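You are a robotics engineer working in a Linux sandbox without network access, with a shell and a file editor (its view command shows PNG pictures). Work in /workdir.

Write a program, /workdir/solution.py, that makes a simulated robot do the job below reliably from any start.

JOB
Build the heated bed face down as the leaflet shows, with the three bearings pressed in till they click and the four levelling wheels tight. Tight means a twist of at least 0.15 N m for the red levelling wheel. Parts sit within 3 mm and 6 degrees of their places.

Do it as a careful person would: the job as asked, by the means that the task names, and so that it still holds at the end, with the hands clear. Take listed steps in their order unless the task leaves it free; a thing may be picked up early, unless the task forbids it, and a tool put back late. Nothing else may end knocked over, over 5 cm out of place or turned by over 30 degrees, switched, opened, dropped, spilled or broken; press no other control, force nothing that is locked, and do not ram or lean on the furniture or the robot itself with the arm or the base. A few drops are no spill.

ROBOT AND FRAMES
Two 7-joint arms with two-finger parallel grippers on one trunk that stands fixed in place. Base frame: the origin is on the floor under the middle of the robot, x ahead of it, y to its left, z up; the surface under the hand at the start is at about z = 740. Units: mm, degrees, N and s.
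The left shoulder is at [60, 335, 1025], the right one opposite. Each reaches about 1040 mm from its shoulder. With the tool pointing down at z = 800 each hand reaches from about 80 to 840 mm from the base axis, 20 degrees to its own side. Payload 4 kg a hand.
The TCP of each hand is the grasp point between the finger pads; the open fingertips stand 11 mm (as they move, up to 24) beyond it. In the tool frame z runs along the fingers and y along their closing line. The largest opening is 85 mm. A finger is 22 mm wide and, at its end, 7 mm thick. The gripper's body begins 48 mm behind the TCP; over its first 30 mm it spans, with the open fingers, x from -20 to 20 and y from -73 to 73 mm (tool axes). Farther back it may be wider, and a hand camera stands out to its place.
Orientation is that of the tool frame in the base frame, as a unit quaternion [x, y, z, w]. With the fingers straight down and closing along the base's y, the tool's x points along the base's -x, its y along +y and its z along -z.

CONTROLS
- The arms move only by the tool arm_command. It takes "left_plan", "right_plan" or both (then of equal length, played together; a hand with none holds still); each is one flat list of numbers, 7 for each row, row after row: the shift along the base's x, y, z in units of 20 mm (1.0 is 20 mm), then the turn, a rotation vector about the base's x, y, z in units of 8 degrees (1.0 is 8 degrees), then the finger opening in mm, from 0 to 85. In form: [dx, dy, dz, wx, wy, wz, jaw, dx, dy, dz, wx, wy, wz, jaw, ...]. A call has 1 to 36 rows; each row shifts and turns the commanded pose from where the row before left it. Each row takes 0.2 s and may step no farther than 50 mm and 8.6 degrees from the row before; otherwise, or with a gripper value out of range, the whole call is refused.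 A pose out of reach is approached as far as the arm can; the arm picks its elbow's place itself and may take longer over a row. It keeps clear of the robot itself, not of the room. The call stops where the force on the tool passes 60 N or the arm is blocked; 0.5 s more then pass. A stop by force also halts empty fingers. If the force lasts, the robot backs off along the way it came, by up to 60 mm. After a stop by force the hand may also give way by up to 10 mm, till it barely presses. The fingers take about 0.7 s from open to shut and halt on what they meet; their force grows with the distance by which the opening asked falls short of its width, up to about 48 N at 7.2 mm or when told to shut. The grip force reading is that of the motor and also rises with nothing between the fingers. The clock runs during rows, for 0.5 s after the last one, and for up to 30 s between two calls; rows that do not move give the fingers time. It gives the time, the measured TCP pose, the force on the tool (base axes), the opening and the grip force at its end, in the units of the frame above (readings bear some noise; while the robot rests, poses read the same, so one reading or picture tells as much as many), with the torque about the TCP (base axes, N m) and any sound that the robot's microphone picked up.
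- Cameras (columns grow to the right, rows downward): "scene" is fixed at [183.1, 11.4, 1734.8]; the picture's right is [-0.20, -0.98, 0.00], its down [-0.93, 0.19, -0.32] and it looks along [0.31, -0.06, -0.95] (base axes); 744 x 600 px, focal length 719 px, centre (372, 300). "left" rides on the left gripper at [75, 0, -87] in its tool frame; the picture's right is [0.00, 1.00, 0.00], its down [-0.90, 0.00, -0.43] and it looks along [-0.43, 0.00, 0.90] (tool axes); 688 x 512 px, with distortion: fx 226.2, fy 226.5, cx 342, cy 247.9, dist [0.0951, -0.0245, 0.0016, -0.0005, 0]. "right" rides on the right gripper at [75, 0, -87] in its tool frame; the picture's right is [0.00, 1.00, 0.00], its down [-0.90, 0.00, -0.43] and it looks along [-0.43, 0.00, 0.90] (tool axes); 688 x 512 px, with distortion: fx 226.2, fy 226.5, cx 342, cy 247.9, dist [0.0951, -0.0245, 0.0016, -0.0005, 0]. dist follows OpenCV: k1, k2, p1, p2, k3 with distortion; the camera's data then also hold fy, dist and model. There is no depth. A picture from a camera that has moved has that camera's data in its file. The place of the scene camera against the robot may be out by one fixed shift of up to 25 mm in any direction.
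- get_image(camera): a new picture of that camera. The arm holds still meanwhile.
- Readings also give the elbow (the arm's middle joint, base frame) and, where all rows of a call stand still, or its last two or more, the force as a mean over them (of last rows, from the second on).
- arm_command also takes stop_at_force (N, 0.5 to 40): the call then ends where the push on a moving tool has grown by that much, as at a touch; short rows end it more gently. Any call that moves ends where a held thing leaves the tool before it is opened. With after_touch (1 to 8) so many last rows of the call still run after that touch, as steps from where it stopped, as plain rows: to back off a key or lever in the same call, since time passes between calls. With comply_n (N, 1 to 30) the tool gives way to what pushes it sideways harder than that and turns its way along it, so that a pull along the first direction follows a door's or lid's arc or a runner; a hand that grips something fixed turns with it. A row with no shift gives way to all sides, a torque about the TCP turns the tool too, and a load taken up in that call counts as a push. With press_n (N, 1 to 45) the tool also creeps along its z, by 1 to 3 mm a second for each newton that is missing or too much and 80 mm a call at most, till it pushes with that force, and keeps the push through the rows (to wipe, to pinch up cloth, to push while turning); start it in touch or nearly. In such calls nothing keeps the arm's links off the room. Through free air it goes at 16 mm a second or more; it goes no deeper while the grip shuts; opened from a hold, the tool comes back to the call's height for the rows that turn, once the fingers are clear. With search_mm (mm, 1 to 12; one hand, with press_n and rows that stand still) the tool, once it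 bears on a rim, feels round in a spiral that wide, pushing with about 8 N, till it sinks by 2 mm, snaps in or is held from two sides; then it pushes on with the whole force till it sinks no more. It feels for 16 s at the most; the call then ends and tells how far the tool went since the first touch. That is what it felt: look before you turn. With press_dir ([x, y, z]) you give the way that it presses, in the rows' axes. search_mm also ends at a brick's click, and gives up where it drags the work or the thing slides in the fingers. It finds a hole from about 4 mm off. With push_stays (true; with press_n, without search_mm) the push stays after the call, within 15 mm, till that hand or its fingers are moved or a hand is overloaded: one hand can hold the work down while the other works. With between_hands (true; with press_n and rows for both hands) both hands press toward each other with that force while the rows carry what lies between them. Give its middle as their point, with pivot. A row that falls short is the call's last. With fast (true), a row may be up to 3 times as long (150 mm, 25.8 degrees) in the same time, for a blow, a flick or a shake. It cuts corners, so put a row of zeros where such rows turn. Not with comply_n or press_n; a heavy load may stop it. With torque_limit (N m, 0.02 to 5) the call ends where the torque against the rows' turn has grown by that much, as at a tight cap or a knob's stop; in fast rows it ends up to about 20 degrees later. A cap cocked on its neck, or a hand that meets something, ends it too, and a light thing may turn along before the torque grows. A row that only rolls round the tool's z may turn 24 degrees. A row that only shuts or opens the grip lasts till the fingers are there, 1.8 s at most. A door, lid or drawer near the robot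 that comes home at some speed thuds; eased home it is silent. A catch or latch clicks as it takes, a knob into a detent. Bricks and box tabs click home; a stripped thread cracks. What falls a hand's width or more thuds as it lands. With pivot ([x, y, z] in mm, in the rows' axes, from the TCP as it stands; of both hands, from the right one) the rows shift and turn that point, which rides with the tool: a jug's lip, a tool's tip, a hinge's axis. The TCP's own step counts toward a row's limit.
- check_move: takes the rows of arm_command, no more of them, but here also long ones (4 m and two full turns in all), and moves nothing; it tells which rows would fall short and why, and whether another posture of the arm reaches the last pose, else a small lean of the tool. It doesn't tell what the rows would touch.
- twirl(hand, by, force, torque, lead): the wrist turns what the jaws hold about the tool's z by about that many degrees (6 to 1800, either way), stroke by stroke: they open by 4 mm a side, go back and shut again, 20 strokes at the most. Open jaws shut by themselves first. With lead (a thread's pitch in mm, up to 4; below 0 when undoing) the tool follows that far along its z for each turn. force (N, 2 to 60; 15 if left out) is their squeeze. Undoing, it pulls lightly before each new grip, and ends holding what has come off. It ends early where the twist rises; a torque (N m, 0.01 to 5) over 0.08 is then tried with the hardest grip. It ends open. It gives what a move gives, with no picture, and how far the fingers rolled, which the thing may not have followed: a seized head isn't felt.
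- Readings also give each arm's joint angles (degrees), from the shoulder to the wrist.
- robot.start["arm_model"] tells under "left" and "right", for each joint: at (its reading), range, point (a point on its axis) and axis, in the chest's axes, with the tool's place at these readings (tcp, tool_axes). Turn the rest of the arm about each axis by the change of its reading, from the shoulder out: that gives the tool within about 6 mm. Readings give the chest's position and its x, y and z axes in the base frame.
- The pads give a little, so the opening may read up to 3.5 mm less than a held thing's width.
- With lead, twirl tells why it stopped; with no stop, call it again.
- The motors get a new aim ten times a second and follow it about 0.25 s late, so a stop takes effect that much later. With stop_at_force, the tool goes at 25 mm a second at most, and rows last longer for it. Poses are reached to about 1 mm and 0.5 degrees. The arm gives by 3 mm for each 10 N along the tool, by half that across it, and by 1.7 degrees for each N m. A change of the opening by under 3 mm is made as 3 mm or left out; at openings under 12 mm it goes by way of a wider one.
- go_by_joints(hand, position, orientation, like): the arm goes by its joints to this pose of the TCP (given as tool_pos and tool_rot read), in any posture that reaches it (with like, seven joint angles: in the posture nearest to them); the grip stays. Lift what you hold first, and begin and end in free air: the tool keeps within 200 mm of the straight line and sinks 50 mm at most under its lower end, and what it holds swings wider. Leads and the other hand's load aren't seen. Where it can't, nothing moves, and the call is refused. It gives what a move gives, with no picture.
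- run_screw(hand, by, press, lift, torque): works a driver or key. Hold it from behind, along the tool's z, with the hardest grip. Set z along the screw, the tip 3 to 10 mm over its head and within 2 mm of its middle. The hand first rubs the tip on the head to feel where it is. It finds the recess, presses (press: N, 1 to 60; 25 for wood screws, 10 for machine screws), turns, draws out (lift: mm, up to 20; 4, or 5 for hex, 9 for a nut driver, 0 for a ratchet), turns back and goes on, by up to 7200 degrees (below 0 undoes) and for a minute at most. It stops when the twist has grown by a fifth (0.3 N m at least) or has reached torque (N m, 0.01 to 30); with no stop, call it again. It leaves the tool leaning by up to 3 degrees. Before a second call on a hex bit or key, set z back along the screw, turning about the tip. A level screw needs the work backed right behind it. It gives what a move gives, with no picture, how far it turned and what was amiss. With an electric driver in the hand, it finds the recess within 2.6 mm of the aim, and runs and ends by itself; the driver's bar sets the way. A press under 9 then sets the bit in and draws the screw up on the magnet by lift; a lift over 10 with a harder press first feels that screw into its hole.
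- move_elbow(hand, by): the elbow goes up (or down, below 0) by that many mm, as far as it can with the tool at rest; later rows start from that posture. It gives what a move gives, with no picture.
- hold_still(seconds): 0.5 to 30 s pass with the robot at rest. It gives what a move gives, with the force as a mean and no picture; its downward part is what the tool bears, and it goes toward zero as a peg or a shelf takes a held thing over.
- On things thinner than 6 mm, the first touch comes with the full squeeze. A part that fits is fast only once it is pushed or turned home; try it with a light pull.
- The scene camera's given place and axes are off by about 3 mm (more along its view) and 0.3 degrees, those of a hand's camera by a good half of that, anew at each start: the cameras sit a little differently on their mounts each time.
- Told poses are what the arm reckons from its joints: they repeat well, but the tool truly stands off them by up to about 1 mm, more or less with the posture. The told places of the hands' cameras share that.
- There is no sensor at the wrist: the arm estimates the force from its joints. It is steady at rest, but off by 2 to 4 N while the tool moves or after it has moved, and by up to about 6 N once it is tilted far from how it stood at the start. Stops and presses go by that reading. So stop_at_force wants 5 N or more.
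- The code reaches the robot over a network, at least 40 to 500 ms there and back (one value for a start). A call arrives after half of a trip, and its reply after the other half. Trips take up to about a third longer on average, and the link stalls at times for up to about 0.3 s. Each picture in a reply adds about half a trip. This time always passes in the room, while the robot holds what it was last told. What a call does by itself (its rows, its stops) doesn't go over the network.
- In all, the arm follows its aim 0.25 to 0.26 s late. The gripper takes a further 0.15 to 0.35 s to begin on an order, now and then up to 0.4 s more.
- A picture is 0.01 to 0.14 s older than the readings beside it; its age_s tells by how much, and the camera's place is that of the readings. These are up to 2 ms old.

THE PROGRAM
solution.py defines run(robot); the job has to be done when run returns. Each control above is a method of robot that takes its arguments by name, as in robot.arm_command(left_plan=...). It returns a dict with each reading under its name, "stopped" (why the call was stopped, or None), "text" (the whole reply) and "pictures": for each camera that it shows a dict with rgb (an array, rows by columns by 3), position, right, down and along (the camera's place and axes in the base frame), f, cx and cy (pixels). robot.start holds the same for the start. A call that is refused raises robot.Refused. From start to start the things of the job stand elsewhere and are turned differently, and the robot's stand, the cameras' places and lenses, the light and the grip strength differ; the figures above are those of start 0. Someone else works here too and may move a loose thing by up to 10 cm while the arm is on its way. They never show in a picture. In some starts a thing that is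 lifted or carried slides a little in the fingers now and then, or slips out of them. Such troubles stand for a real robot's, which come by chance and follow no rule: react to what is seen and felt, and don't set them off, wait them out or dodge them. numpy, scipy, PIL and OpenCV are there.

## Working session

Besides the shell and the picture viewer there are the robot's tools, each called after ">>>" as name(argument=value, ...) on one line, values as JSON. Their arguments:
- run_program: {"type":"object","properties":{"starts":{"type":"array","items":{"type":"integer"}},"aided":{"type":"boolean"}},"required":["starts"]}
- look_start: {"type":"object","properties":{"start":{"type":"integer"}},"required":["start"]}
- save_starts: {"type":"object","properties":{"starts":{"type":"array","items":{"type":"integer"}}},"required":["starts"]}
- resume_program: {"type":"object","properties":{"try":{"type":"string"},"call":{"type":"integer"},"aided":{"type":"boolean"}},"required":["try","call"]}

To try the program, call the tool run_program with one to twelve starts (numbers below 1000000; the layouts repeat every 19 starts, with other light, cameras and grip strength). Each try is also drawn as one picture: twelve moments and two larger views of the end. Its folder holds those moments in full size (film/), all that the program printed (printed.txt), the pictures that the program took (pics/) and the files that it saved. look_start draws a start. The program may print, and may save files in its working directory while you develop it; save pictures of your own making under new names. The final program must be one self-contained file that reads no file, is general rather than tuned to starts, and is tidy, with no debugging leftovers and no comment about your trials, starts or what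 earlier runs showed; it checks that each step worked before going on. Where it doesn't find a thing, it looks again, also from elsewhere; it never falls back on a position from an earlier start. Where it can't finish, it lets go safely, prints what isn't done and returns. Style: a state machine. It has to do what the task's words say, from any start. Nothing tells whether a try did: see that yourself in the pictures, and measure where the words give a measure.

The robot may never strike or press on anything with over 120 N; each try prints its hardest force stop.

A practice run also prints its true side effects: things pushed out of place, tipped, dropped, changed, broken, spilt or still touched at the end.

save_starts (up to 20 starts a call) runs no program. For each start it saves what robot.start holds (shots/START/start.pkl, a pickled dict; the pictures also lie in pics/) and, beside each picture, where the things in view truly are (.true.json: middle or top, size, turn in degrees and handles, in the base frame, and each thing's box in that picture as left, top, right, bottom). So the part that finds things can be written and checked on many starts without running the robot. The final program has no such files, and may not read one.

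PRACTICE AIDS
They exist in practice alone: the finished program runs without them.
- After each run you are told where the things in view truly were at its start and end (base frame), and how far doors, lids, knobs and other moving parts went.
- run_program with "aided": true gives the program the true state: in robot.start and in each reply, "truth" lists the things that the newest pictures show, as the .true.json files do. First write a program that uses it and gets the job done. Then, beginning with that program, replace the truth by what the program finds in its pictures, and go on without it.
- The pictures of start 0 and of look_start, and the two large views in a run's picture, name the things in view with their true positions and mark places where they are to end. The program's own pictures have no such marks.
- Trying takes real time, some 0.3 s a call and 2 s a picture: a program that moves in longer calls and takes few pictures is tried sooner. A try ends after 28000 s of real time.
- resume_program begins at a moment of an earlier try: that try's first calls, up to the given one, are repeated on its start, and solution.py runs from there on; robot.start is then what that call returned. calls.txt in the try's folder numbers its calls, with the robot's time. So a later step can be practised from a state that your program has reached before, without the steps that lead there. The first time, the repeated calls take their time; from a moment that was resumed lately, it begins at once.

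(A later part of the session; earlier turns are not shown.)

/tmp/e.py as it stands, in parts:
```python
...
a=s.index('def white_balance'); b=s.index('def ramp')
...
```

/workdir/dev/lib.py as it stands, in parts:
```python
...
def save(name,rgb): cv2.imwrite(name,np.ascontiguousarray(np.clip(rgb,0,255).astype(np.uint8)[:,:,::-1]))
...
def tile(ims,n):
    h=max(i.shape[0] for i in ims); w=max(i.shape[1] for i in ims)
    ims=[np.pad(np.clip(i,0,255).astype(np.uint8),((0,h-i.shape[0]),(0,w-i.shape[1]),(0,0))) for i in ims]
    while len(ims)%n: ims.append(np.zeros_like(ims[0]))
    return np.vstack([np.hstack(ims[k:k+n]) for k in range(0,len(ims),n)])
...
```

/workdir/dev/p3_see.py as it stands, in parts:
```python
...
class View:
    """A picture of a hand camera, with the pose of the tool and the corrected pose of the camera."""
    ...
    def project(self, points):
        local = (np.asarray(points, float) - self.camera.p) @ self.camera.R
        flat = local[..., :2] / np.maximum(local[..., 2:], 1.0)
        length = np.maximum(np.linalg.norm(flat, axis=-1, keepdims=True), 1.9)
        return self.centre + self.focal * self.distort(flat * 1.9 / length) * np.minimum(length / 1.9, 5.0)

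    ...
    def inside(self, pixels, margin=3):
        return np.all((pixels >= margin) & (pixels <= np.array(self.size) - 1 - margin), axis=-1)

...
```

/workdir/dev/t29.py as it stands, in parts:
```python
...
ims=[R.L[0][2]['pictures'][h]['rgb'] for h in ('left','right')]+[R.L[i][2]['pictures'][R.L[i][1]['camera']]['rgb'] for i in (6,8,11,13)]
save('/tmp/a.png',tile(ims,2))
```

View /workdir/runs/033_start142/film.png

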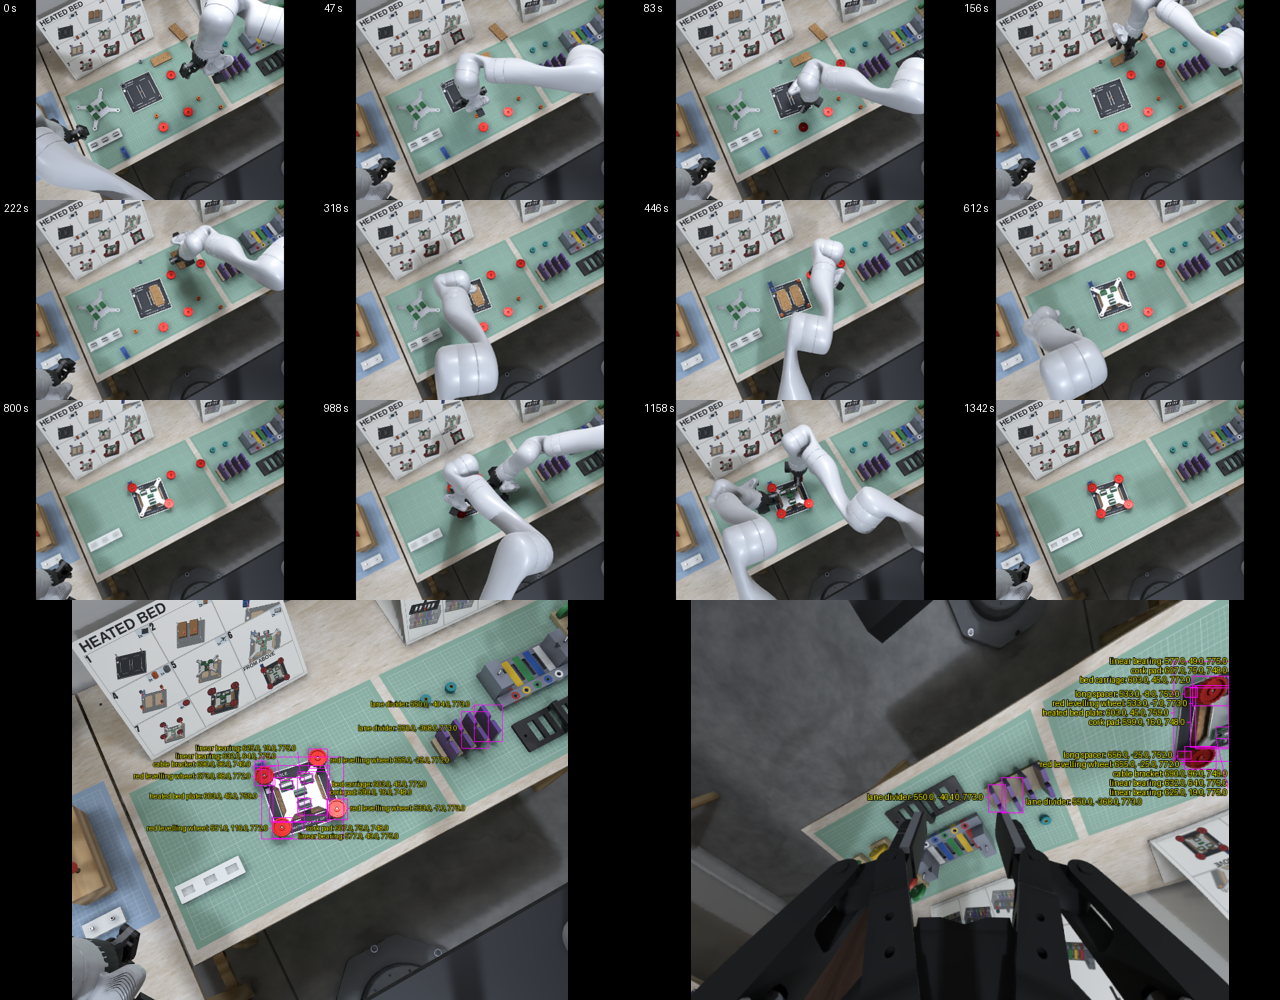

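>>> run_program(starts=[150,151,152,153,154,155,156,157,158,159,160,161])

```text
start 150: the program ran to its end; ended at 1160 s after 704 calls; force stops 0; side effects: none; picture: runs/034_start150/film.png
truly, at the start (base frame, mm): heated bed plate middle [578.0, 25.0, 759.0], turned -93.0 degrees; cork pad middle [647.0, -116.0, 745.0], turned -116.0 degrees; cork pad middle [733.0, -287.0, 745.0], turned -78.0 degrees; cable bracket middle [421.0, -144.0, 748.0], turned -178.0 degrees; short spacer middle [377.0, 190.0, 747.0], turned -126.0 degrees; long spacer middle [430.0, 26.0, 749.0], turned 133.0 degrees; long spacer middle [425.0, 249.0, 749.0], turned 2.0 degrees; long spacer middle [396.0, -12.0, 749.0], turned -100.0 degrees; bed carriage middle [677.0, 240.0, 751.0], turned -70.0 degrees; red levelling wheel middle [524.0, -277.0, 747.0], turned 155.0 degrees; red levelling wheel middle [634.0, -203.0, 747.0], turned -87.0 degrees; red levelling wheel middle [532.0, -175.0, 747.0], turned -48.0 degrees; red levelling wheel middle [735.0, -18.0, 747.0], turned -117.0 degrees; linear bearing middle [478.0, 298.0, 752.0], turned -67.0 degrees; linear bearing middle [498.0, 252.0, 752.0], turned -67.0 degrees; linear bearing middle [518.0, 206.0, 752.0], turned -67.0 degrees
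truly, at the end (base frame, mm): heated bed plate middle [541.0, 14.0, 759.0], turned -102.0 degrees; cork pad middle [547.0, 43.0, 748.0], turned 79.0 degrees; cork pad middle [536.0, -16.0, 748.0], turned 79.0 degrees; cable bracket middle [630.0, 59.0, 749.0], turned -101.0 degrees; short spacer middle [615.0, 62.0, 754.0], turned 60.0 degrees; long spacer middle [493.0, 87.0, 752.0], turned -14.0 degrees; long spacer middle [468.0, -35.0, 752.0], turned 10.0 degrees; long spacer middle [590.0, -60.0, 752.0], turned 39.0 degrees; bed carriage middle [541.0, 13.0, 772.0], turned -102.0 degrees; red levelling wheel middle [493.0, 87.0, 772.0], turned -14.0 degrees; red levelling wheel middle [468.0, -35.0, 772.0], turned 140.0 degrees; red levelling wheel middle [614.0, 62.0, 772.0], turned -72.0 degrees; red levelling wheel middle [590.0, -60.0, 772.0], turned 153.0 degrees; linear bearing middle [571.0, 30.0, 775.0], turned -102.0 degrees; linear bearing middle [562.0, -15.0, 775.0], turned 79.0 degrees; linear bearing middle [516.0, 18.0, 775.0], turned 79.0 degrees
Setback: the cork pad is not between the fingers
Setback: the cork pad slipped out of the fingers
Setback: the carriage slipped out of the fingers
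The heated bed is built.

start 151: the program ran to its end; ended at 1099 s after 610 calls; force stops 0; side effects: none; picture: runs/034_start151/film.png
truly, at the start (base frame, mm): heated bed plate middle [678.0, 45.0, 759.0], turned -85.0 degrees; cork pad middle [632.0, -134.0, 745.0], turned -109.0 degrees; cork pad middle [795.0, -231.0, 745.0], turned 139.0 degrees; cable bracket middle [430.0, -211.0, 748.0], turned -149.0 degrees; short spacer middle [643.0, 157.0, 747.0], turned 78.0 degrees; long spacer middle [472.0, -286.0, 749.0], turned -55.0 degrees; long spacer middle [496.0, -73.0, 749.0], turned -56.0 degrees; long spacer middle [535.0, 237.0, 749.0], turned 4.0 degrees; bed carriage middle [697.0, 311.0, 751.0], turned -24.0 degrees; red levelling wheel middle [540.0, -199.0, 747.0], turned 78.0 degrees; red levelling wheel middle [656.0, -253.0, 747.0], turned -48.0 degrees; red levelling wheel middle [555.0, -47.0, 747.0], turned 99.0 degrees; red levelling wheel middle [480.0, 63.0, 747.0], turned 83.0 degrees; linear bearing middle [483.0, 246.0, 752.0], turned -107.0 degrees; linear bearing middle [468.0, 198.0, 752.0], turned -107.0 degrees; linear bearing middle [453.0, 150.0, 752.0], turned -107.0 degrees
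truly, at the end (base frame, mm): heated bed plate middle [592.0, 44.0, 759.0], turned -104.0 degrees; cork pad middle [599.0, 73.0, 748.0], turned 76.0 degrees; cork pad middle [585.0, 16.0, 748.0], turned 76.0 degrees; cable bracket middle [684.0, 85.0, 749.0], turned -105.0 degrees; short spacer middle [668.0, 89.0, 754.0], turned 53.0 degrees; long spacer middle [637.0, -32.0, 752.0], turned -9.0 degrees; long spacer middle [517.0, -1.0, 752.0], turned 51.0 degrees; bed carriage middle [592.0, 44.0, 772.0], turned -104.0 degrees; red levelling wheel middle [637.0, -31.0, 772.0], turned 11.0 degrees; red levelling wheel middle [547.0, 119.0, 772.0], turned 107.0 degrees; red levelling wheel middle [668.0, 89.0, 772.0], turned 66.0 degrees; red levelling wheel middle [517.0, -1.0, 773.0], turned -124.0 degrees; linear bearing middle [623.0, 60.0, 775.0], turned 76.0 degrees; linear bearing middle [611.0, 16.0, 775.0], turned 76.0 degrees; linear bearing middle [567.0, 50.0, 775.0], turned -104.0 degrees; cross screwdriver middle [654.0, 467.0, 841.0], turned 0.0 degrees
Setback: the cork pad cannot be reached round
The heated bed is built.

start 152: the program ran to its end; ended at 1020 s after 642 calls; force stops 0; side effects: none; picture: runs/034_start152/film.png
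truly, at the start (base frame, mm): heated bed plate middle [632.0, 15.0, 759.0], turned -112.0 degrees; cork pad middle [570.0, -242.0, 745.0], turned 49.0 degrees; cork pad middle [805.0, -268.0, 745.0], turned 143.0 degrees; cable bracket middle [499.0, -70.0, 748.0], turned 171.0 degrees; short spacer middle [453.0, -9.0, 747.0], turned -177.0 degrees; long spacer middle [664.0, -142.0, 749.0], turned -121.0 degrees; long spacer middle [364.0, -247.0, 749.0], turned 2.0 degrees; long spacer middle [612.0, -109.0, 749.0], turned 61.0 degrees; bed carriage middle [606.0, 207.0, 751.0], turned 88.0 degrees; red levelling wheel middle [409.0, -84.0, 747.0], turned 78.0 degrees; red levelling wheel middle [475.0, -330.0, 747.0], turned 110.0 degrees; red levelling wheel middle [683.0, -407.0, 747.0], turned -4.0 degrees; red levelling wheel middle [425.0, -190.0, 747.0], turned 56.0 degrees; linear bearing middle [477.0, 226.0, 752.0], turned -98.0 degrees; linear bearing middle [470.0, 177.0, 752.0], turned -98.0 degrees; linear bearing middle [463.0, 127.0, 752.0], turned -98.0 degrees
truly, at the end (base frame, mm): heated bed plate middle [550.0, 7.0, 759.0], turned -120.0 degrees; cork pad middle [564.0, 33.0, 748.0], turned 60.0 degrees; cork pad middle [535.0, -20.0, 748.0], turned 60.0 degrees; cable bracket middle [648.0, 22.0, 749.0], turned -118.0 degrees; short spacer middle [635.0, 30.0, 754.0], turned -43.0 degrees; long spacer middle [465.0, -17.0, 752.0], turned -31.0 degrees; long spacer middle [573.0, -78.0, 752.0], turned 108.0 degrees; long spacer middle [526.0, 91.0, 752.0], turned -163.0 degrees; bed carriage middle [550.0, 7.0, 772.0], turned -119.0 degrees; red levelling wheel middle [573.0, -78.0, 772.0], turned 164.0 degrees; red levelling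 wheel middle [527.0, 91.0, 772.0], turned -92.0 degrees; red levelling wheel middle [465.0, -16.0, 773.0], turned 14.0 degrees; red levelling wheel middle [634.0, 30.0, 772.0], turned -158.0 degrees; linear bearing middle [584.0, 14.0, 775.0], turned 60.0 degrees; linear bearing middle [527.0, 20.0, 775.0], turned -119.0 degrees; linear bearing middle [561.0, -26.0, 775.0], turned 61.0 degrees
The heated bed is built.

start 153: the program ran to its end; ended at 1103 s after 614 calls; force stops 0; side effects: none; picture: runs/034_start153/film.png
truly, at the start (base frame, mm): heated bed plate middle [677.0, -22.0, 759.0], turned 54.0 degrees; cork pad middle [724.0, -208.0, 745.0], turned 155.0 degrees; cork pad middle [746.0, -339.0, 745.0], turned 29.0 degrees; cable bracket middle [487.0, -166.0, 748.0], turned 131.0 degrees; short spacer middle [435.0, -24.0, 747.0], turned 160.0 degrees; long spacer middle [415.0, -192.0, 749.0], turned 78.0 degrees; long spacer middle [437.0, 88.0, 749.0], turned -162.0 degrees; long spacer middle [579.0, -203.0, 749.0], turned -68.0 degrees; bed carriage middle [687.0, 195.0, 751.0], turned -170.0 degrees; red levelling wheel middle [517.0, -79.0, 747.0], turned 31.0 degrees; red levelling wheel middle [526.0, -265.0, 747.0], turned -141.0 degrees; red levelling wheel middle [453.0, -327.0, 747.0], turned -85.0 degrees; red levelling wheel middle [419.0, 37.0, 747.0], turned 2.0 degrees; linear bearing middle [465.0, 242.0, 752.0], turned -82.0 degrees; linear bearing middle [472.0, 192.0, 752.0], turned -82.0 degrees; linear bearing middle [479.0, 143.0, 752.0], turned -82.0 degrees
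truly, at the end (base frame, mm): heated bed plate middle [584.0, 2.0, 759.0], turned 48.0 degrees; cork pad middle [564.0, -20.0, 748.0], turned 48.0 degrees; cork pad middle [603.0, 25.0, 748.0], turned 47.0 degrees; cable bracket middle [484.0, 9.0, 749.0], turned 48.0 degrees; short spacer middle [495.0, -1.0, 754.0], turned 14.0 degrees; long spacer middle [588.0, -86.0, 752.0], turned 170.0 degrees; long spacer middle [672.0, 6.0, 752.0], turned -23.0 degrees; long spacer middle [580.0, 90.0, 752.0], turned -110.0 degrees; bed carriage middle [584.0, 2.0, 772.0], turned 48.0 degrees; red levelling wheel middle [496.0, -2.0, 772.0], turned -43.0 degrees; red levelling wheel middle [588.0, -85.0, 772.0], turned 132.0 degrees; red levelling wheel middle [671.0, 6.0, 772.0], turned 18.0 degrees; red levelling wheel middle [580.0, 90.0, 772.0], turned -124.0 degrees; linear bearing middle [604.0, -16.0, 775.0], turned -132.0 degrees; linear bearing middle [581.0, 36.0, 775.0], turned -132.0 degrees; linear bearing middle [550.0, 2.0, 775.0], turned -132.0 degrees
The heated bed is built.

start 154: the program ran to its end; ended at 1000 s after 596 calls; force stops 0; side effects: none; picture: runs/034_start154/film.png
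truly, at the start (base frame, mm): heated bed plate middle [640.0, -73.0, 759.0], turned -95.0 degrees; cork pad middle [669.0, -238.0, 745.0], turned -146.0 degrees; cork pad middle [794.0, -324.0, 745.0], turned -87.0 degrees; cable bracket middle [436.0, 69.0, 748.0], turned -49.0 degrees; short spacer middle [775.0, -32.0, 747.0], turned -82.0 degrees; long spacer middle [612.0, -360.0, 749.0], turned 97.0 degrees; long spacer middle [418.0, -126.0, 749.0], turned -110.0 degrees; long spacer middle [419.0, -285.0, 749.0], turned -144.0 degrees; bed carriage middle [689.0, 126.0, 751.0], turned -28.0 degrees; red levelling wheel middle [556.0, -250.0, 747.0], turned -47.0 degrees; red levelling wheel middle [726.0, -400.0, 747.0], turned 18.0 degrees; red levelling wheel middle [509.0, -163.0, 747.0], turned -152.0 degrees; red levelling wheel middle [485.0, -16.0, 747.0], turned 83.0 degrees; linear bearing middle [538.0, 152.0, 752.0], turned -97.0 degrees; linear bearing middle [532.0, 102.0, 752.0], turned -97.0 degrees; linear bearing middle [525.0, 53.0, 752.0], turned -97.0 degrees
truly, at the end (base frame, mm): heated bed plate middle [563.0, -86.0, 759.0], turned -113.0 degrees; cork pad middle [575.0, -60.0, 748.0], turned 67.0 degrees; cork pad middle [551.0, -114.0, 748.0], turned 66.0 degrees; cable bracket middle [660.0, -61.0, 749.0], turned -114.0 degrees; short spacer middle [645.0, -54.0, 754.0], turned -126.0 degrees; long spacer middle [596.0, -168.0, 752.0], turned 119.0 degrees; long spacer middle [482.0, -119.0, 752.0], turned -91.0 degrees; long spacer middle [531.0, -5.0, 752.0], turned 145.0 degrees; bed carriage middle [563.0, -87.0, 772.0], turned -113.0 degrees; red levelling wheel middle [596.0, -168.0, 772.0], turned -113.0 degrees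; red levelling wheel middle [645.0, -54.0, 772.0], turned 36.0 degrees; red levelling wheel middle [482.0, -119.0, 773.0], turned 104.0 degrees; red levelling wheel middle [531.0, -5.0, 772.0], turned -160.0 degrees; linear bearing middle [539.0, -76.0, 775.0], turned 67.0 degrees; linear bearing middle [596.0, -76.0, 775.0], turned 67.0 degrees; linear bearing middle [578.0, -118.0, 775.0], turned -113.0 degrees
The heated bed is built.

start 155: the program ran to its end; ended at 1119 s after 624 calls; force stops 0; side effects: none; picture: runs/034_start155/film.png
truly, at the start (base frame, mm): heated bed plate middle [656.0, 79.0, 759.0], turned 161.0 degrees; cork pad middle [663.0, -147.0, 745.0], turned -93.0 degrees; cork pad middle [729.0, -213.0, 745.0], turned -97.0 degrees; cable bracket middle [423.0, 4.0, 748.0], turned 162.0 degrees; short spacer middle [732.0, -46.0, 747.0], turned -4.0 degrees; long spacer middle [627.0, -86.0, 749.0], turned -53.0 degrees; long spacer middle [437.0, -109.0, 749.0], turned 166.0 degrees; long spacer middle [498.0, -207.0, 749.0], turned 63.0 degrees; bed carriage middle [662.0, 307.0, 751.0], turned 33.0 degrees; red levelling wheel middle [633.0, -300.0, 747.0], turned -131.0 degrees; red levelling wheel middle [553.0, -62.0, 747.0], turned -52.0 degrees; red levelling wheel middle [473.0, 101.0, 747.0], turned -150.0 degrees; red levelling wheel middle [399.0, -158.0, 747.0], turned -89.0 degrees; linear bearing middle [448.0, 292.0, 752.0], turned -91.0 degrees; linear bearing middle [448.0, 242.0, 752.0], turned -91.0 degrees; linear bearing middle [447.0, 192.0, 752.0], turned -91.0 degrees
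truly, at the end (base frame, mm): heated bed plate middle [592.0, 59.0, 759.0], turned 156.0 degrees; cork pad middle [620.0, 47.0, 748.0], turned -24.0 degrees; cork pad middle [566.0, 71.0, 748.0], turned 157.0 degrees; cable bracket middle [618.0, -38.0, 749.0], turned 156.0 degrees; short spacer middle [624.0, -24.0, 754.0], turned -137.0 degrees; long spacer middle [511.0, 27.0, 752.0], turned -151.0 degrees; long spacer middle [674.0, 90.0, 752.0], turned 127.0 degrees; long spacer middle [561.0, 140.0, 752.0], turned 130.0 degrees; bed carriage middle [592.0, 58.0, 772.0], turned 156.0 degrees; red levelling wheel middle [561.0, 140.0, 772.0], turned 18.0 degrees; red levelling wheel middle [511.0, 27.0, 772.0], turned 82.0 degrees; red levelling wheel middle [674.0, 90.0, 772.0], turned -51.0 degrees; red levelling wheel middle [624.0, -23.0, 772.0], turned -74.0 degrees; linear bearing middle [603.0, 25.0, 775.0], turned 156.0 degrees; linear bearing middle [603.0, 82.0, 775.0], turned 156.0 degrees; linear bearing middle [561.0, 44.0, 775.0], turned -24.0 degrees
The heated bed is built.

start 156: the program ran to its end; ended at 1127 s after 606 calls; force stops 0; side effects: none; picture: runs/034_start156/film.png
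truly, at the start (base frame, mm): heated bed plate middle [585.0, -94.0, 759.0], turned -156.0 degrees; cork pad middle [416.0, 16.0, 745.0], turned 83.0 degrees; cork pad middle [743.0, -308.0, 745.0], turned 40.0 degrees; cable bracket middle [528.0, 78.0, 748.0], turned 177.0 degrees; short spacer middle [605.0, 46.0, 747.0], turned 85.0 degrees; long spacer middle [423.0, -212.0, 749.0], turned -8.0 degrees; long spacer middle [376.0, -232.0, 749.0], turned -104.0 degrees; long spacer middle [644.0, 89.0, 749.0], turned -95.0 degrees; bed carriage middle [665.0, 207.0, 751.0], turned -177.0 degrees; red levelling wheel middle [524.0, -251.0, 747.0], turned 159.0 degrees; red levelling wheel middle [433.0, -271.0, 747.0], turned -90.0 degrees; red levelling wheel middle [619.0, -363.0, 747.0], turned -126.0 degrees; red levelling wheel middle [535.0, -342.0, 747.0], turned 87.0 degrees; linear bearing middle [427.0, 242.0, 752.0], turned -79.0 degrees; linear bearing middle [436.0, 192.0, 752.0], turned -79.0 degrees; linear bearing middle [445.0, 143.0, 752.0], turned -79.0 degrees
truly, at the end (base frame, mm): heated bed plate middle [591.0, -94.0, 759.0], turned -160.0 degrees; cork pad middle [563.0, -103.0, 748.0], turned 21.0 degrees; cork pad middle [619.0, -84.0, 748.0], turned -160.0 degrees; cable bracket middle [675.0, -147.0, 749.0], turned -161.0 degrees; short spacer middle [670.0, -132.0, 754.0], turned 42.0 degrees; long spacer middle [553.0, -173.0, 752.0], turned -63.0 degrees; long spacer middle [511.0, -57.0, 752.0], turned -132.0 degrees; long spacer middle [628.0, -14.0, 752.0], turned -60.0 degrees; bed carriage middle [591.0, -93.0, 772.0], turned -160.0 degrees; red levelling wheel middle [670.0, -131.0, 772.0], turned 107.0 degrees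; red levelling wheel middle [554.0, -174.0, 772.0], turned -165.0 degrees; red levelling wheel middle [628.0, -15.0, 772.0], turned -1.0 degrees; red levelling wheel middle [511.0, -57.0, 773.0], turned -39.0 degrees; linear bearing middle [579.0, -126.0, 775.0], turned 20.0 degrees; linear bearing middle [582.0, -69.0, 775.0], turned -160.0 degrees; linear bearing middle [622.0, -110.0, 775.0], turned 20.0 degrees
The heated bed is built.

start 157: the program ran to its end; ended at 1554 s after 752 calls; force stops 0; side effects: none; picture: runs/034_start157/film.png
truly, at the start (base frame, mm): heated bed plate middle [708.0, -30.0, 759.0], turned -1.0 degrees; cork pad middle [838.0, -285.0, 745.0], turned 179.0 degrees; cork pad middle [744.0, -375.0, 745.0], turned 163.0 degrees; cable bracket middle [564.0, -201.0, 748.0], turned 108.0 degrees; short spacer middle [844.0, -46.0, 747.0], turned -67.0 degrees; long spacer middle [526.0, -91.0, 749.0], turned 111.0 degrees; long spacer middle [582.0, -76.0, 749.0], turned -110.0 degrees; long spacer middle [555.0, -29.0, 749.0], turned -164.0 degrees; bed carriage middle [695.0, 157.0, 751.0], turned -109.0 degrees; red levelling wheel middle [643.0, -200.0, 747.0], turned -128.0 degrees; red levelling wheel middle [726.0, -243.0, 747.0], turned -30.0 degrees; red levelling wheel middle [466.0, -295.0, 747.0], turned 35.0 degrees; red levelling wheel middle [541.0, -314.0, 747.0], turned 135.0 degrees; linear bearing middle [520.0, 197.0, 752.0], turned -71.0 degrees; linear bearing middle [536.0, 150.0, 752.0], turned -71.0 degrees; linear bearing middle [552.0, 103.0, 752.0], turned -71.0 degrees
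truly, at the end (base frame, mm): heated bed plate middle [583.0, -58.0, 759.0], turned -11.0 degrees; cork pad middle [611.0, -64.0, 748.0], turned 169.0 degrees; cork pad middle [553.0, -51.0, 748.0], turned -12.0 degrees; cable bracket middle [537.0, 32.0, 749.0], turned -11.0 degrees; short spacer middle [534.0, 16.0, 754.0], turned 10.0 degrees; long spacer middle [656.0, -9.0, 752.0], turned -81.0 degrees; long spacer middle [510.0, -106.0, 752.0], turned 163.0 degrees; long spacer middle [631.0, -131.0, 752.0], turned 64.0 degrees; bed carriage middle [583.0, -58.0, 772.0], turned -11.0 degrees; red levelling wheel middle [632.0, -131.0, 772.0], turned 152.0 degrees; red levelling wheel middle [656.0, -9.0, 772.0], turned -25.0 degrees; red levelling wheel middle [510.0, -106.0, 772.0], turned 28.0 degrees; red levelling wheel middle [534.0, 15.0, 772.0], turned -126.0 degrees; linear bearing middle [565.0, -29.0, 775.0], turned 169.0 degrees; linear bearing middle [610.0, -37.0, 775.0], turned 169.0 degrees; linear bearing middle [578.0, -84.0, 775.0], turned -11.0 degrees
Setback: the cork pad is not between the fingers
Setback: the cork pad is not between the fingers
Setback: the short spacer is not where it was
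The heated bed is built.

start 158: the program ran to its end; ended at 939 s after 604 calls; force stops 0; side effects: none; picture: runs/034_start158/film.png
truly, at the start (base frame, mm): heated bed plate middle [567.0, 32.0, 759.0], turned -93.0 degrees; cork pad middle [699.0, -62.0, 745.0], turned 161.0 degrees; cork pad middle [758.0, -237.0, 745.0], turned 2.0 degrees; cable bracket middle [390.0, 255.0, 748.0], turned 170.0 degrees; short spacer middle [438.0, 88.0, 747.0], turned -180.0 degrees; long spacer middle [478.0, -224.0, 749.0], turned -161.0 degrees; long spacer middle [762.0, -3.0, 749.0], turned -79.0 degrees; long spacer middle [391.0, -32.0, 749.0], turned 92.0 degrees; bed carriage middle [678.0, 217.0, 751.0], turned 170.0 degrees; red levelling wheel middle [536.0, -275.0, 747.0], turned 6.0 degrees; red levelling wheel middle [563.0, -128.0, 747.0], turned 47.0 degrees; red levelling wheel middle [483.0, -154.0, 747.0], turned -158.0 degrees; red levelling wheel middle [388.0, 16.0, 747.0], turned 97.0 degrees; linear bearing middle [455.0, 253.0, 752.0], turned -84.0 degrees; linear bearing middle [460.0, 203.0, 752.0], turned -84.0 degrees; linear bearing middle [465.0, 153.0, 752.0], turned -84.0 degrees
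truly, at the end (base frame, mm): heated bed plate middle [568.0, 29.0, 759.0], turned -95.0 degrees; cork pad middle [570.0, 58.0, 748.0], turned 85.0 degrees; cork pad middle [565.0, 0.0, 748.0], turned 85.0 degrees; cable bracket middle [652.0, 83.0, 749.0], turned -95.0 degrees; short spacer middle [635.0, 85.0, 754.0], turned 115.0 degrees; long spacer middle [624.0, -39.0, 752.0], turned -151.0 degrees; long spacer middle [500.0, -28.0, 752.0], turned 154.0 degrees; long spacer middle [511.0, 96.0, 752.0], turned 141.0 degrees; bed carriage middle [568.0, 28.0, 772.0], turned -95.0 degrees; red levelling wheel middle [624.0, -39.0, 772.0], turned 18.0 degrees; red levelling wheel middle [501.0, -28.0, 773.0], turned 122.0 degrees; red levelling wheel middle [635.0, 85.0, 772.0], turned 165.0 degrees; red levelling wheel middle [512.0, 96.0, 772.0], turned 11.0 degrees; linear bearing middle [592.0, 3.0, 775.0], turned -95.0 degrees; linear bearing middle [596.0, 49.0, 775.0], turned 85.0 degrees; linear bearing middle [542.0, 30.0, 775.0], turned 85.0 degrees
Setback: the cable bracket is not between the fingers
The heated bed is built.

start 159: the program ran to its end; ended at 1022 s after 617 calls; force stops 0; side effects: none; picture: runs/034_start159/film.png
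truly, at the start (base frame, mm): heated bed plate middle [595.0, 43.0, 759.0], turned -96.0 degrees; cork pad middle [733.0, -90.0, 745.0], turned -108.0 degrees; cork pad middle [790.0, -241.0, 745.0], turned -70.0 degrees; cable bracket middle [750.0, 67.0, 748.0], turned -31.0 degrees; short spacer middle [493.0, -95.0, 747.0], turned -98.0 degrees; long spacer middle [421.0, 11.0, 749.0], turned -78.0 degrees; long spacer middle [413.0, 169.0, 749.0], turned -151.0 degrees; long spacer middle [560.0, -96.0, 749.0], turned -105.0 degrees; bed carriage middle [601.0, 242.0, 751.0], turned -165.0 degrees; red levelling wheel middle [590.0, -154.0, 747.0], turned 173.0 degrees; red levelling wheel middle [581.0, -307.0, 747.0], turned 92.0 degrees; red levelling wheel middle [411.0, -287.0, 747.0], turned 6.0 degrees; red levelling wheel middle [447.0, -205.0, 747.0], turned -46.0 degrees; linear bearing middle [466.0, 305.0, 752.0], turned -88.0 degrees; linear bearing middle [467.0, 255.0, 752.0], turned -88.0 degrees; linear bearing middle [469.0, 205.0, 752.0], turned -88.0 degrees
truly, at the end (base frame, mm): heated bed plate middle [595.0, 41.0, 759.0], turned -98.0 degrees; cork pad middle [601.0, 71.0, 748.0], turned -98.0 degrees; cork pad middle [591.0, 12.0, 748.0], turned 81.0 degrees; cable bracket middle [682.0, 91.0, 749.0], turned -97.0 degrees; short spacer middle [666.0, 93.0, 754.0], turned -32.0 degrees; long spacer middle [648.0, -29.0, 752.0], turned 63.0 degrees; long spacer middle [543.0, 111.0, 752.0], turned 125.0 degrees; long spacer middle [526.0, -11.0, 752.0], turned 111.0 degrees; bed carriage middle [595.0, 41.0, 772.0], turned -99.0 degrees; red levelling wheel middle [648.0, -29.0, 772.0], turned 118.0 degrees; red levelling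 wheel middle [525.0, -11.0, 773.0], turned 28.0 degrees; red levelling wheel middle [543.0, 112.0, 772.0], turned -159.0 degrees; red levelling wheel middle [666.0, 93.0, 772.0], turned -43.0 degrees; linear bearing middle [625.0, 60.0, 775.0], turned -98.0 degrees; linear bearing middle [618.0, 15.0, 775.0], turned 81.0 degrees; linear bearing middle [570.0, 45.0, 775.0], turned -99.0 degrees
The heated bed is built.

start 160: the program ran to its end; ended at 1070 s after 645 calls; force stops 0; side effects: none; picture: runs/034_start160/film.png
truly, at the start (base frame, mm): heated bed plate middle [607.0, 150.0, 759.0], turned 95.0 degrees; cork pad middle [377.0, -107.0, 745.0], turned -1.0 degrees; cork pad middle [550.0, -20.0, 745.0], turned 85.0 degrees; cable bracket middle [680.0, 17.0, 748.0], turned -73.0 degrees; short spacer middle [375.0, 296.0, 747.0], turned 28.0 degrees; long spacer middle [728.0, -89.0, 749.0], turned -121.0 degrees; long spacer middle [561.0, -226.0, 749.0], turned 87.0 degrees; long spacer middle [494.0, -126.0, 749.0], turned 90.0 degrees; bed carriage middle [639.0, 376.0, 751.0], turned -163.0 degrees; red levelling wheel middle [595.0, -96.0, 747.0], turned -27.0 degrees; red levelling wheel middle [461.0, 97.0, 747.0], turned -113.0 degrees; red levelling wheel middle [491.0, -184.0, 747.0], turned 106.0 degrees; red levelling wheel middle [453.0, -48.0, 747.0], turned 32.0 degrees; linear bearing middle [488.0, 361.0, 752.0], turned -89.0 degrees; linear bearing middle [489.0, 311.0, 752.0], turned -89.0 degrees; linear bearing middle [491.0, 261.0, 752.0], turned -89.0 degrees
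truly, at the end (base frame, mm): heated bed plate middle [491.0, 95.0, 759.0], turned 82.0 degrees; cork pad middle [486.0, 65.0, 748.0], turned -98.0 degrees; cork pad middle [496.0, 124.0, 748.0], turned -97.0 degrees; cable bracket middle [404.0, 46.0, 749.0], turned 81.0 degrees; short spacer middle [420.0, 42.0, 754.0], turned 31.0 degrees; long spacer middle [561.0, 148.0, 752.0], turned -83.0 degrees; long spacer middle [543.0, 24.0, 752.0], turned 153.0 degrees; long spacer middle [438.0, 165.0, 752.0], turned -25.0 degrees; bed carriage middle [491.0, 95.0, 772.0], turned 82.0 degrees; red levelling wheel middle [420.0, 43.0, 772.0], turned 71.0 degrees; red levelling wheel middle [561.0, 147.0, 773.0], turned 86.0 degrees; red levelling wheel middle [543.0, 25.0, 772.0], turned 90.0 degrees; red levelling wheel middle [438.0, 165.0, 772.0], turned -43.0 degrees; linear bearing middle [462.0, 76.0, 775.0], turned -99.0 degrees; linear bearing middle [469.0, 121.0, 775.0], turned -98.0 degrees; linear bearing middle [517.0, 91.0, 775.0], turned -98.0 degrees
Setback: the short spacer does not sit in its place
The heated bed is built.

start 161: the program ran to its end; ended at 1140 s after 706 calls; force stops 0; side effects: none; picture: runs/034_start161/film.png
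truly, at the start (base frame, mm): heated bed plate middle [650.0, 69.0, 759.0], turned -91.0 degrees; cork pad middle [750.0, -86.0, 745.0], turned -180.0 degrees; cork pad middle [839.0, -227.0, 745.0], turned 102.0 degrees; cable bracket middle [440.0, 248.0, 748.0], turned 96.0 degrees; short spacer middle [782.0, 5.0, 747.0], turned -156.0 degrees; long spacer middle [421.0, -208.0, 749.0], turned 28.0 degrees; long spacer middle [516.0, 59.0, 749.0], turned 14.0 degrees; long spacer middle [500.0, -142.0, 749.0], turned 147.0 degrees; bed carriage middle [667.0, 271.0, 751.0], turned 13.0 degrees; red levelling wheel middle [642.0, -237.0, 747.0], turned 133.0 degrees; red levelling wheel middle [468.0, -71.0, 747.0], turned -44.0 degrees; red levelling wheel middle [656.0, -88.0, 747.0], turned -42.0 degrees; red levelling wheel middle [460.0, 56.0, 747.0], turned -26.0 degrees; linear bearing middle [528.0, 349.0, 752.0], turned -90.0 degrees; linear bearing middle [528.0, 299.0, 752.0], turned -90.0 degrees; linear bearing middle [528.0, 249.0, 752.0], turned -90.0 degrees
truly, at the end (base frame, mm): heated bed plate middle [601.0, 39.0, 759.0], turned -102.0 degrees; cork pad middle [595.0, 11.0, 748.0], turned 78.0 degrees; cork pad middle [607.0, 68.0, 748.0], turned -102.0 degrees; cable bracket middle [691.0, 84.0, 749.0], turned -102.0 degrees; short spacer middle [675.0, 87.0, 754.0], turned -172.0 degrees; long spacer middle [649.0, -35.0, 752.0], turned 130.0 degrees; long spacer middle [553.0, 113.0, 752.0], turned 32.0 degrees; long spacer middle [527.0, -8.0, 752.0], turned -133.0 degrees; bed carriage middle [601.0, 39.0, 772.0], turned -102.0 degrees; red levelling wheel middle [553.0, 113.0, 772.0], turned -47.0 degrees; red levelling wheel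 middle [675.0, 87.0, 772.0], turned 118.0 degrees; red levelling wheel middle [649.0, -34.0, 772.0], turned -83.0 degrees; red levelling wheel middle [527.0, -9.0, 773.0], turned 12.0 degrees; linear bearing middle [631.0, 56.0, 775.0], turned 78.0 degrees; linear bearing middle [621.0, 11.0, 775.0], turned 78.0 degrees; linear bearing middle [575.0, 44.0, 775.0], turned 78.0 degrees
Setback: the bearing slipped out of the fingers
Setback: the bearing is not between the fingers
Setback: the bearing is not between the fingers
The heated bed is built.
```

```bash
cd /workdir; cmp solution.py runs/034_start150/solution.py && echo "same file as tested"; ls runs/034_start151; wc -l runs/034_start151/calls.txt; tail -n 32 runs/034_start151/calls.txt | cut -c1-200; ls runs/034_start151/pics | tail -n 8; grep -n "#" solution.py | grep -v -- "----" | cut -c1-170
```

```text
same file as tested
calls.txt
film
film.png
pics
printed.txt
solution.py
610 runs/034_start151/calls.txt
579 1053.0 s arm_command
580 1053.9 s arm_command
581 1054.8 s arm_command
582 1055.8 s arm_command
583 1057.1 s arm_command
584 1058.4 s arm_command
585 1060.5 s arm_command
586 1061.8 s arm_command
587 1064.4 s arm_command
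588 1065.3 s arm_command
589 1066.2 s arm_command
590 1067.1 s arm_command
591 1068.0 s arm_command
592 1069.0 s arm_command
593 1070.8 s arm_command
594 1071.7 s arm_command
595 1073.0 s arm_command
596 1073.9 s arm_command
597 1075.9 s arm_command
598 1076.8 s arm_command
599 1078.2 s arm_command
600 1079.1 s arm_command
601 1080.9 s arm_command
602 1081.8 s arm_command
603 1082.8 s arm_command
604 1083.7 s arm_command
605 1085.0 s arm_command
606 1086.1 s arm_command
607 1090.1 s arm_command
608 1091.1 s arm_command
609 1092.0 s arm_command
610 1098.7 s arm_command
500_left.json
500_left.png
543_left.json
543_left.png
549_right.json
549_right.png
597_right.json
597_right.png
302:# Hue, its tolerance, and the least and greatest saturation, in the plane of log(red/green), log(blue/green).
758:        # Steel mirrors its surroundings, so that its outline says little.
1102:                # From afar, a wheel that has fallen looks the same either side up.
1275:    # A bearing that is out of its tray comes first: it may roll, or lie in a holder.
1316:        # The wrist takes the steep lean of a righting only sideways.
1572:            # An upright wheel stands on its boss, which lifts its disc by 3 mm.
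```

View /workdir/runs/034_start151/film.png

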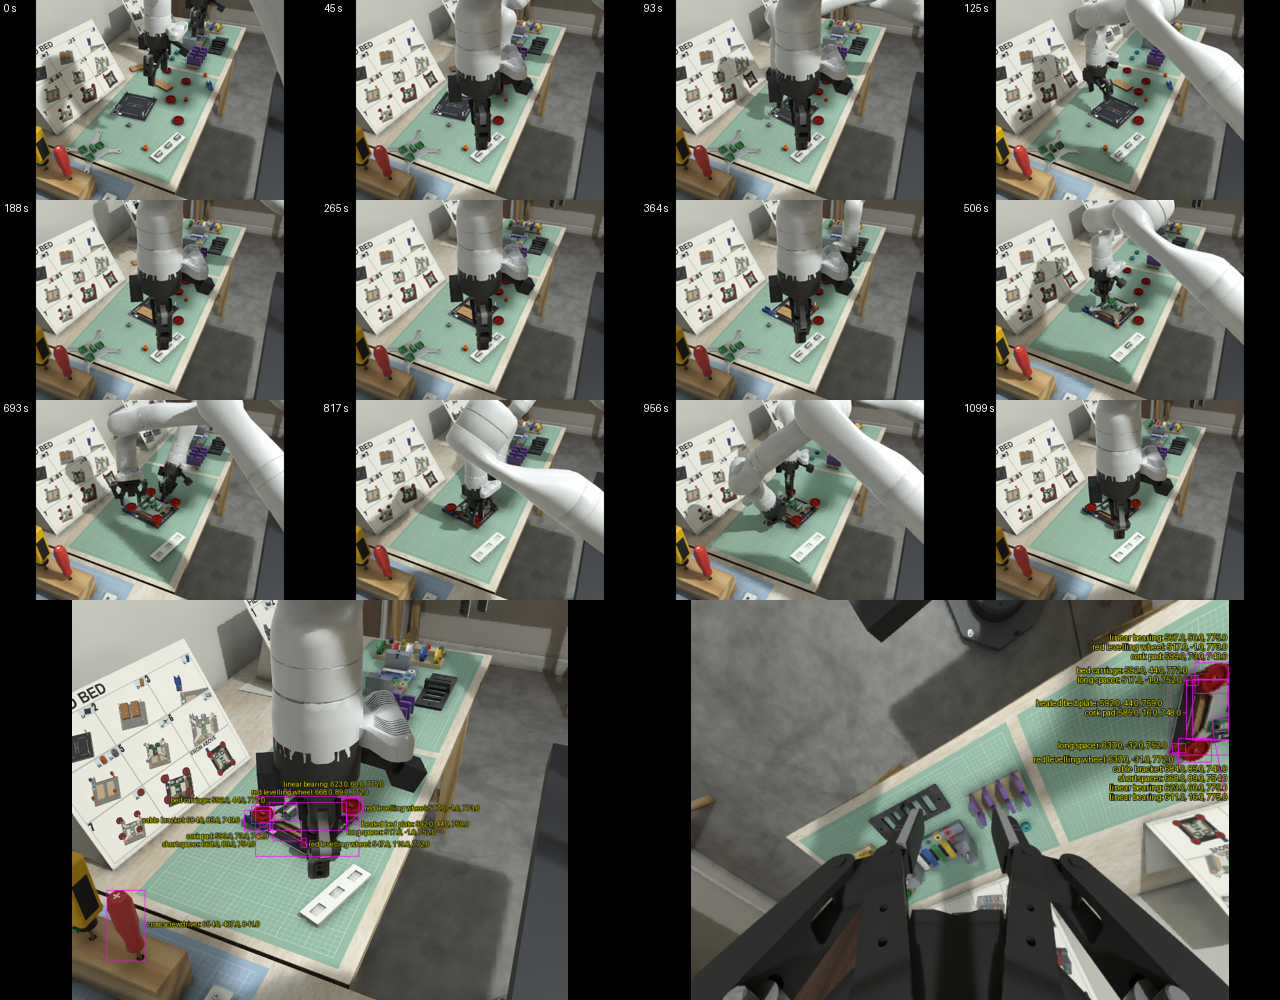

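```bash
cd /workdir/dev; cat > t33.py <<'E'
from lib import *
d='/workdir/runs/034_start151/pics/'
ims=[]
for f in sorted(glob.glob(d+'*_left.png')+glob.glob(d+'*_right.png')):
    n=int(os.path.basename(f)[:3])
    if n<230: continue
    j=json.load(open(f[:-4]+'.json')); j['rgb']=cv2.imread(f)[:,:,::-1]
    v=View(j,85,np.zeros(6),np.ones(3)); px=v.project(np.array([547.,119,752]))
    if not v.inside(px,25) or v.hidden[int(px[1]),int(px[0])]: continue
    M=np.array([[3,0,120-3*px[0]],[0,3,120-3*px[1]]])
    im=cv2.warpAffine(np.ascontiguousarray(j['rgb']),M,(240,240),flags=cv2.INTER_CUBIC); cv2.putText(im,os.path.basename(f)[:5],(4,18),0,0.6,(255,255,0),2); ims.append(im)
print(len(ims)); save('/tmp/a.png',tile(ims[-24:],6))
E
python3 t33.py
```

```text
17
```

View /tmp/a.png

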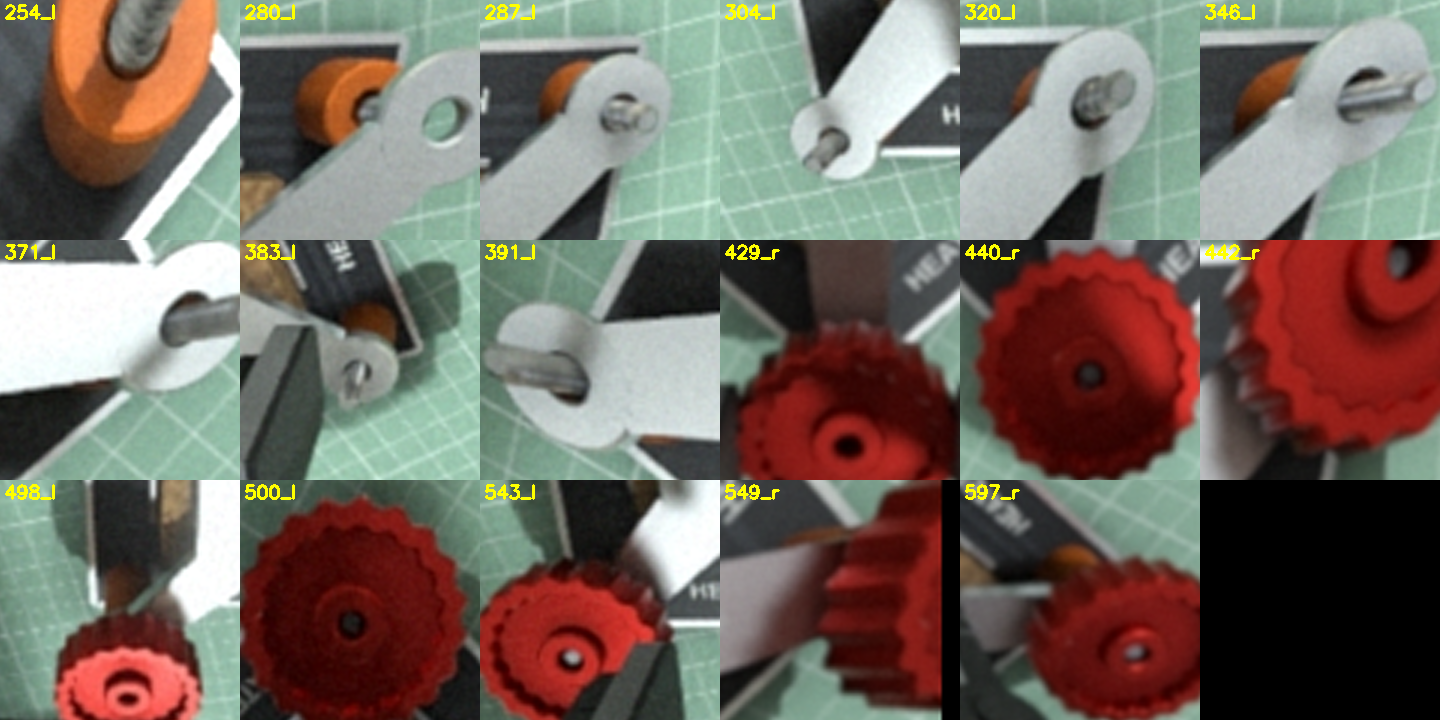

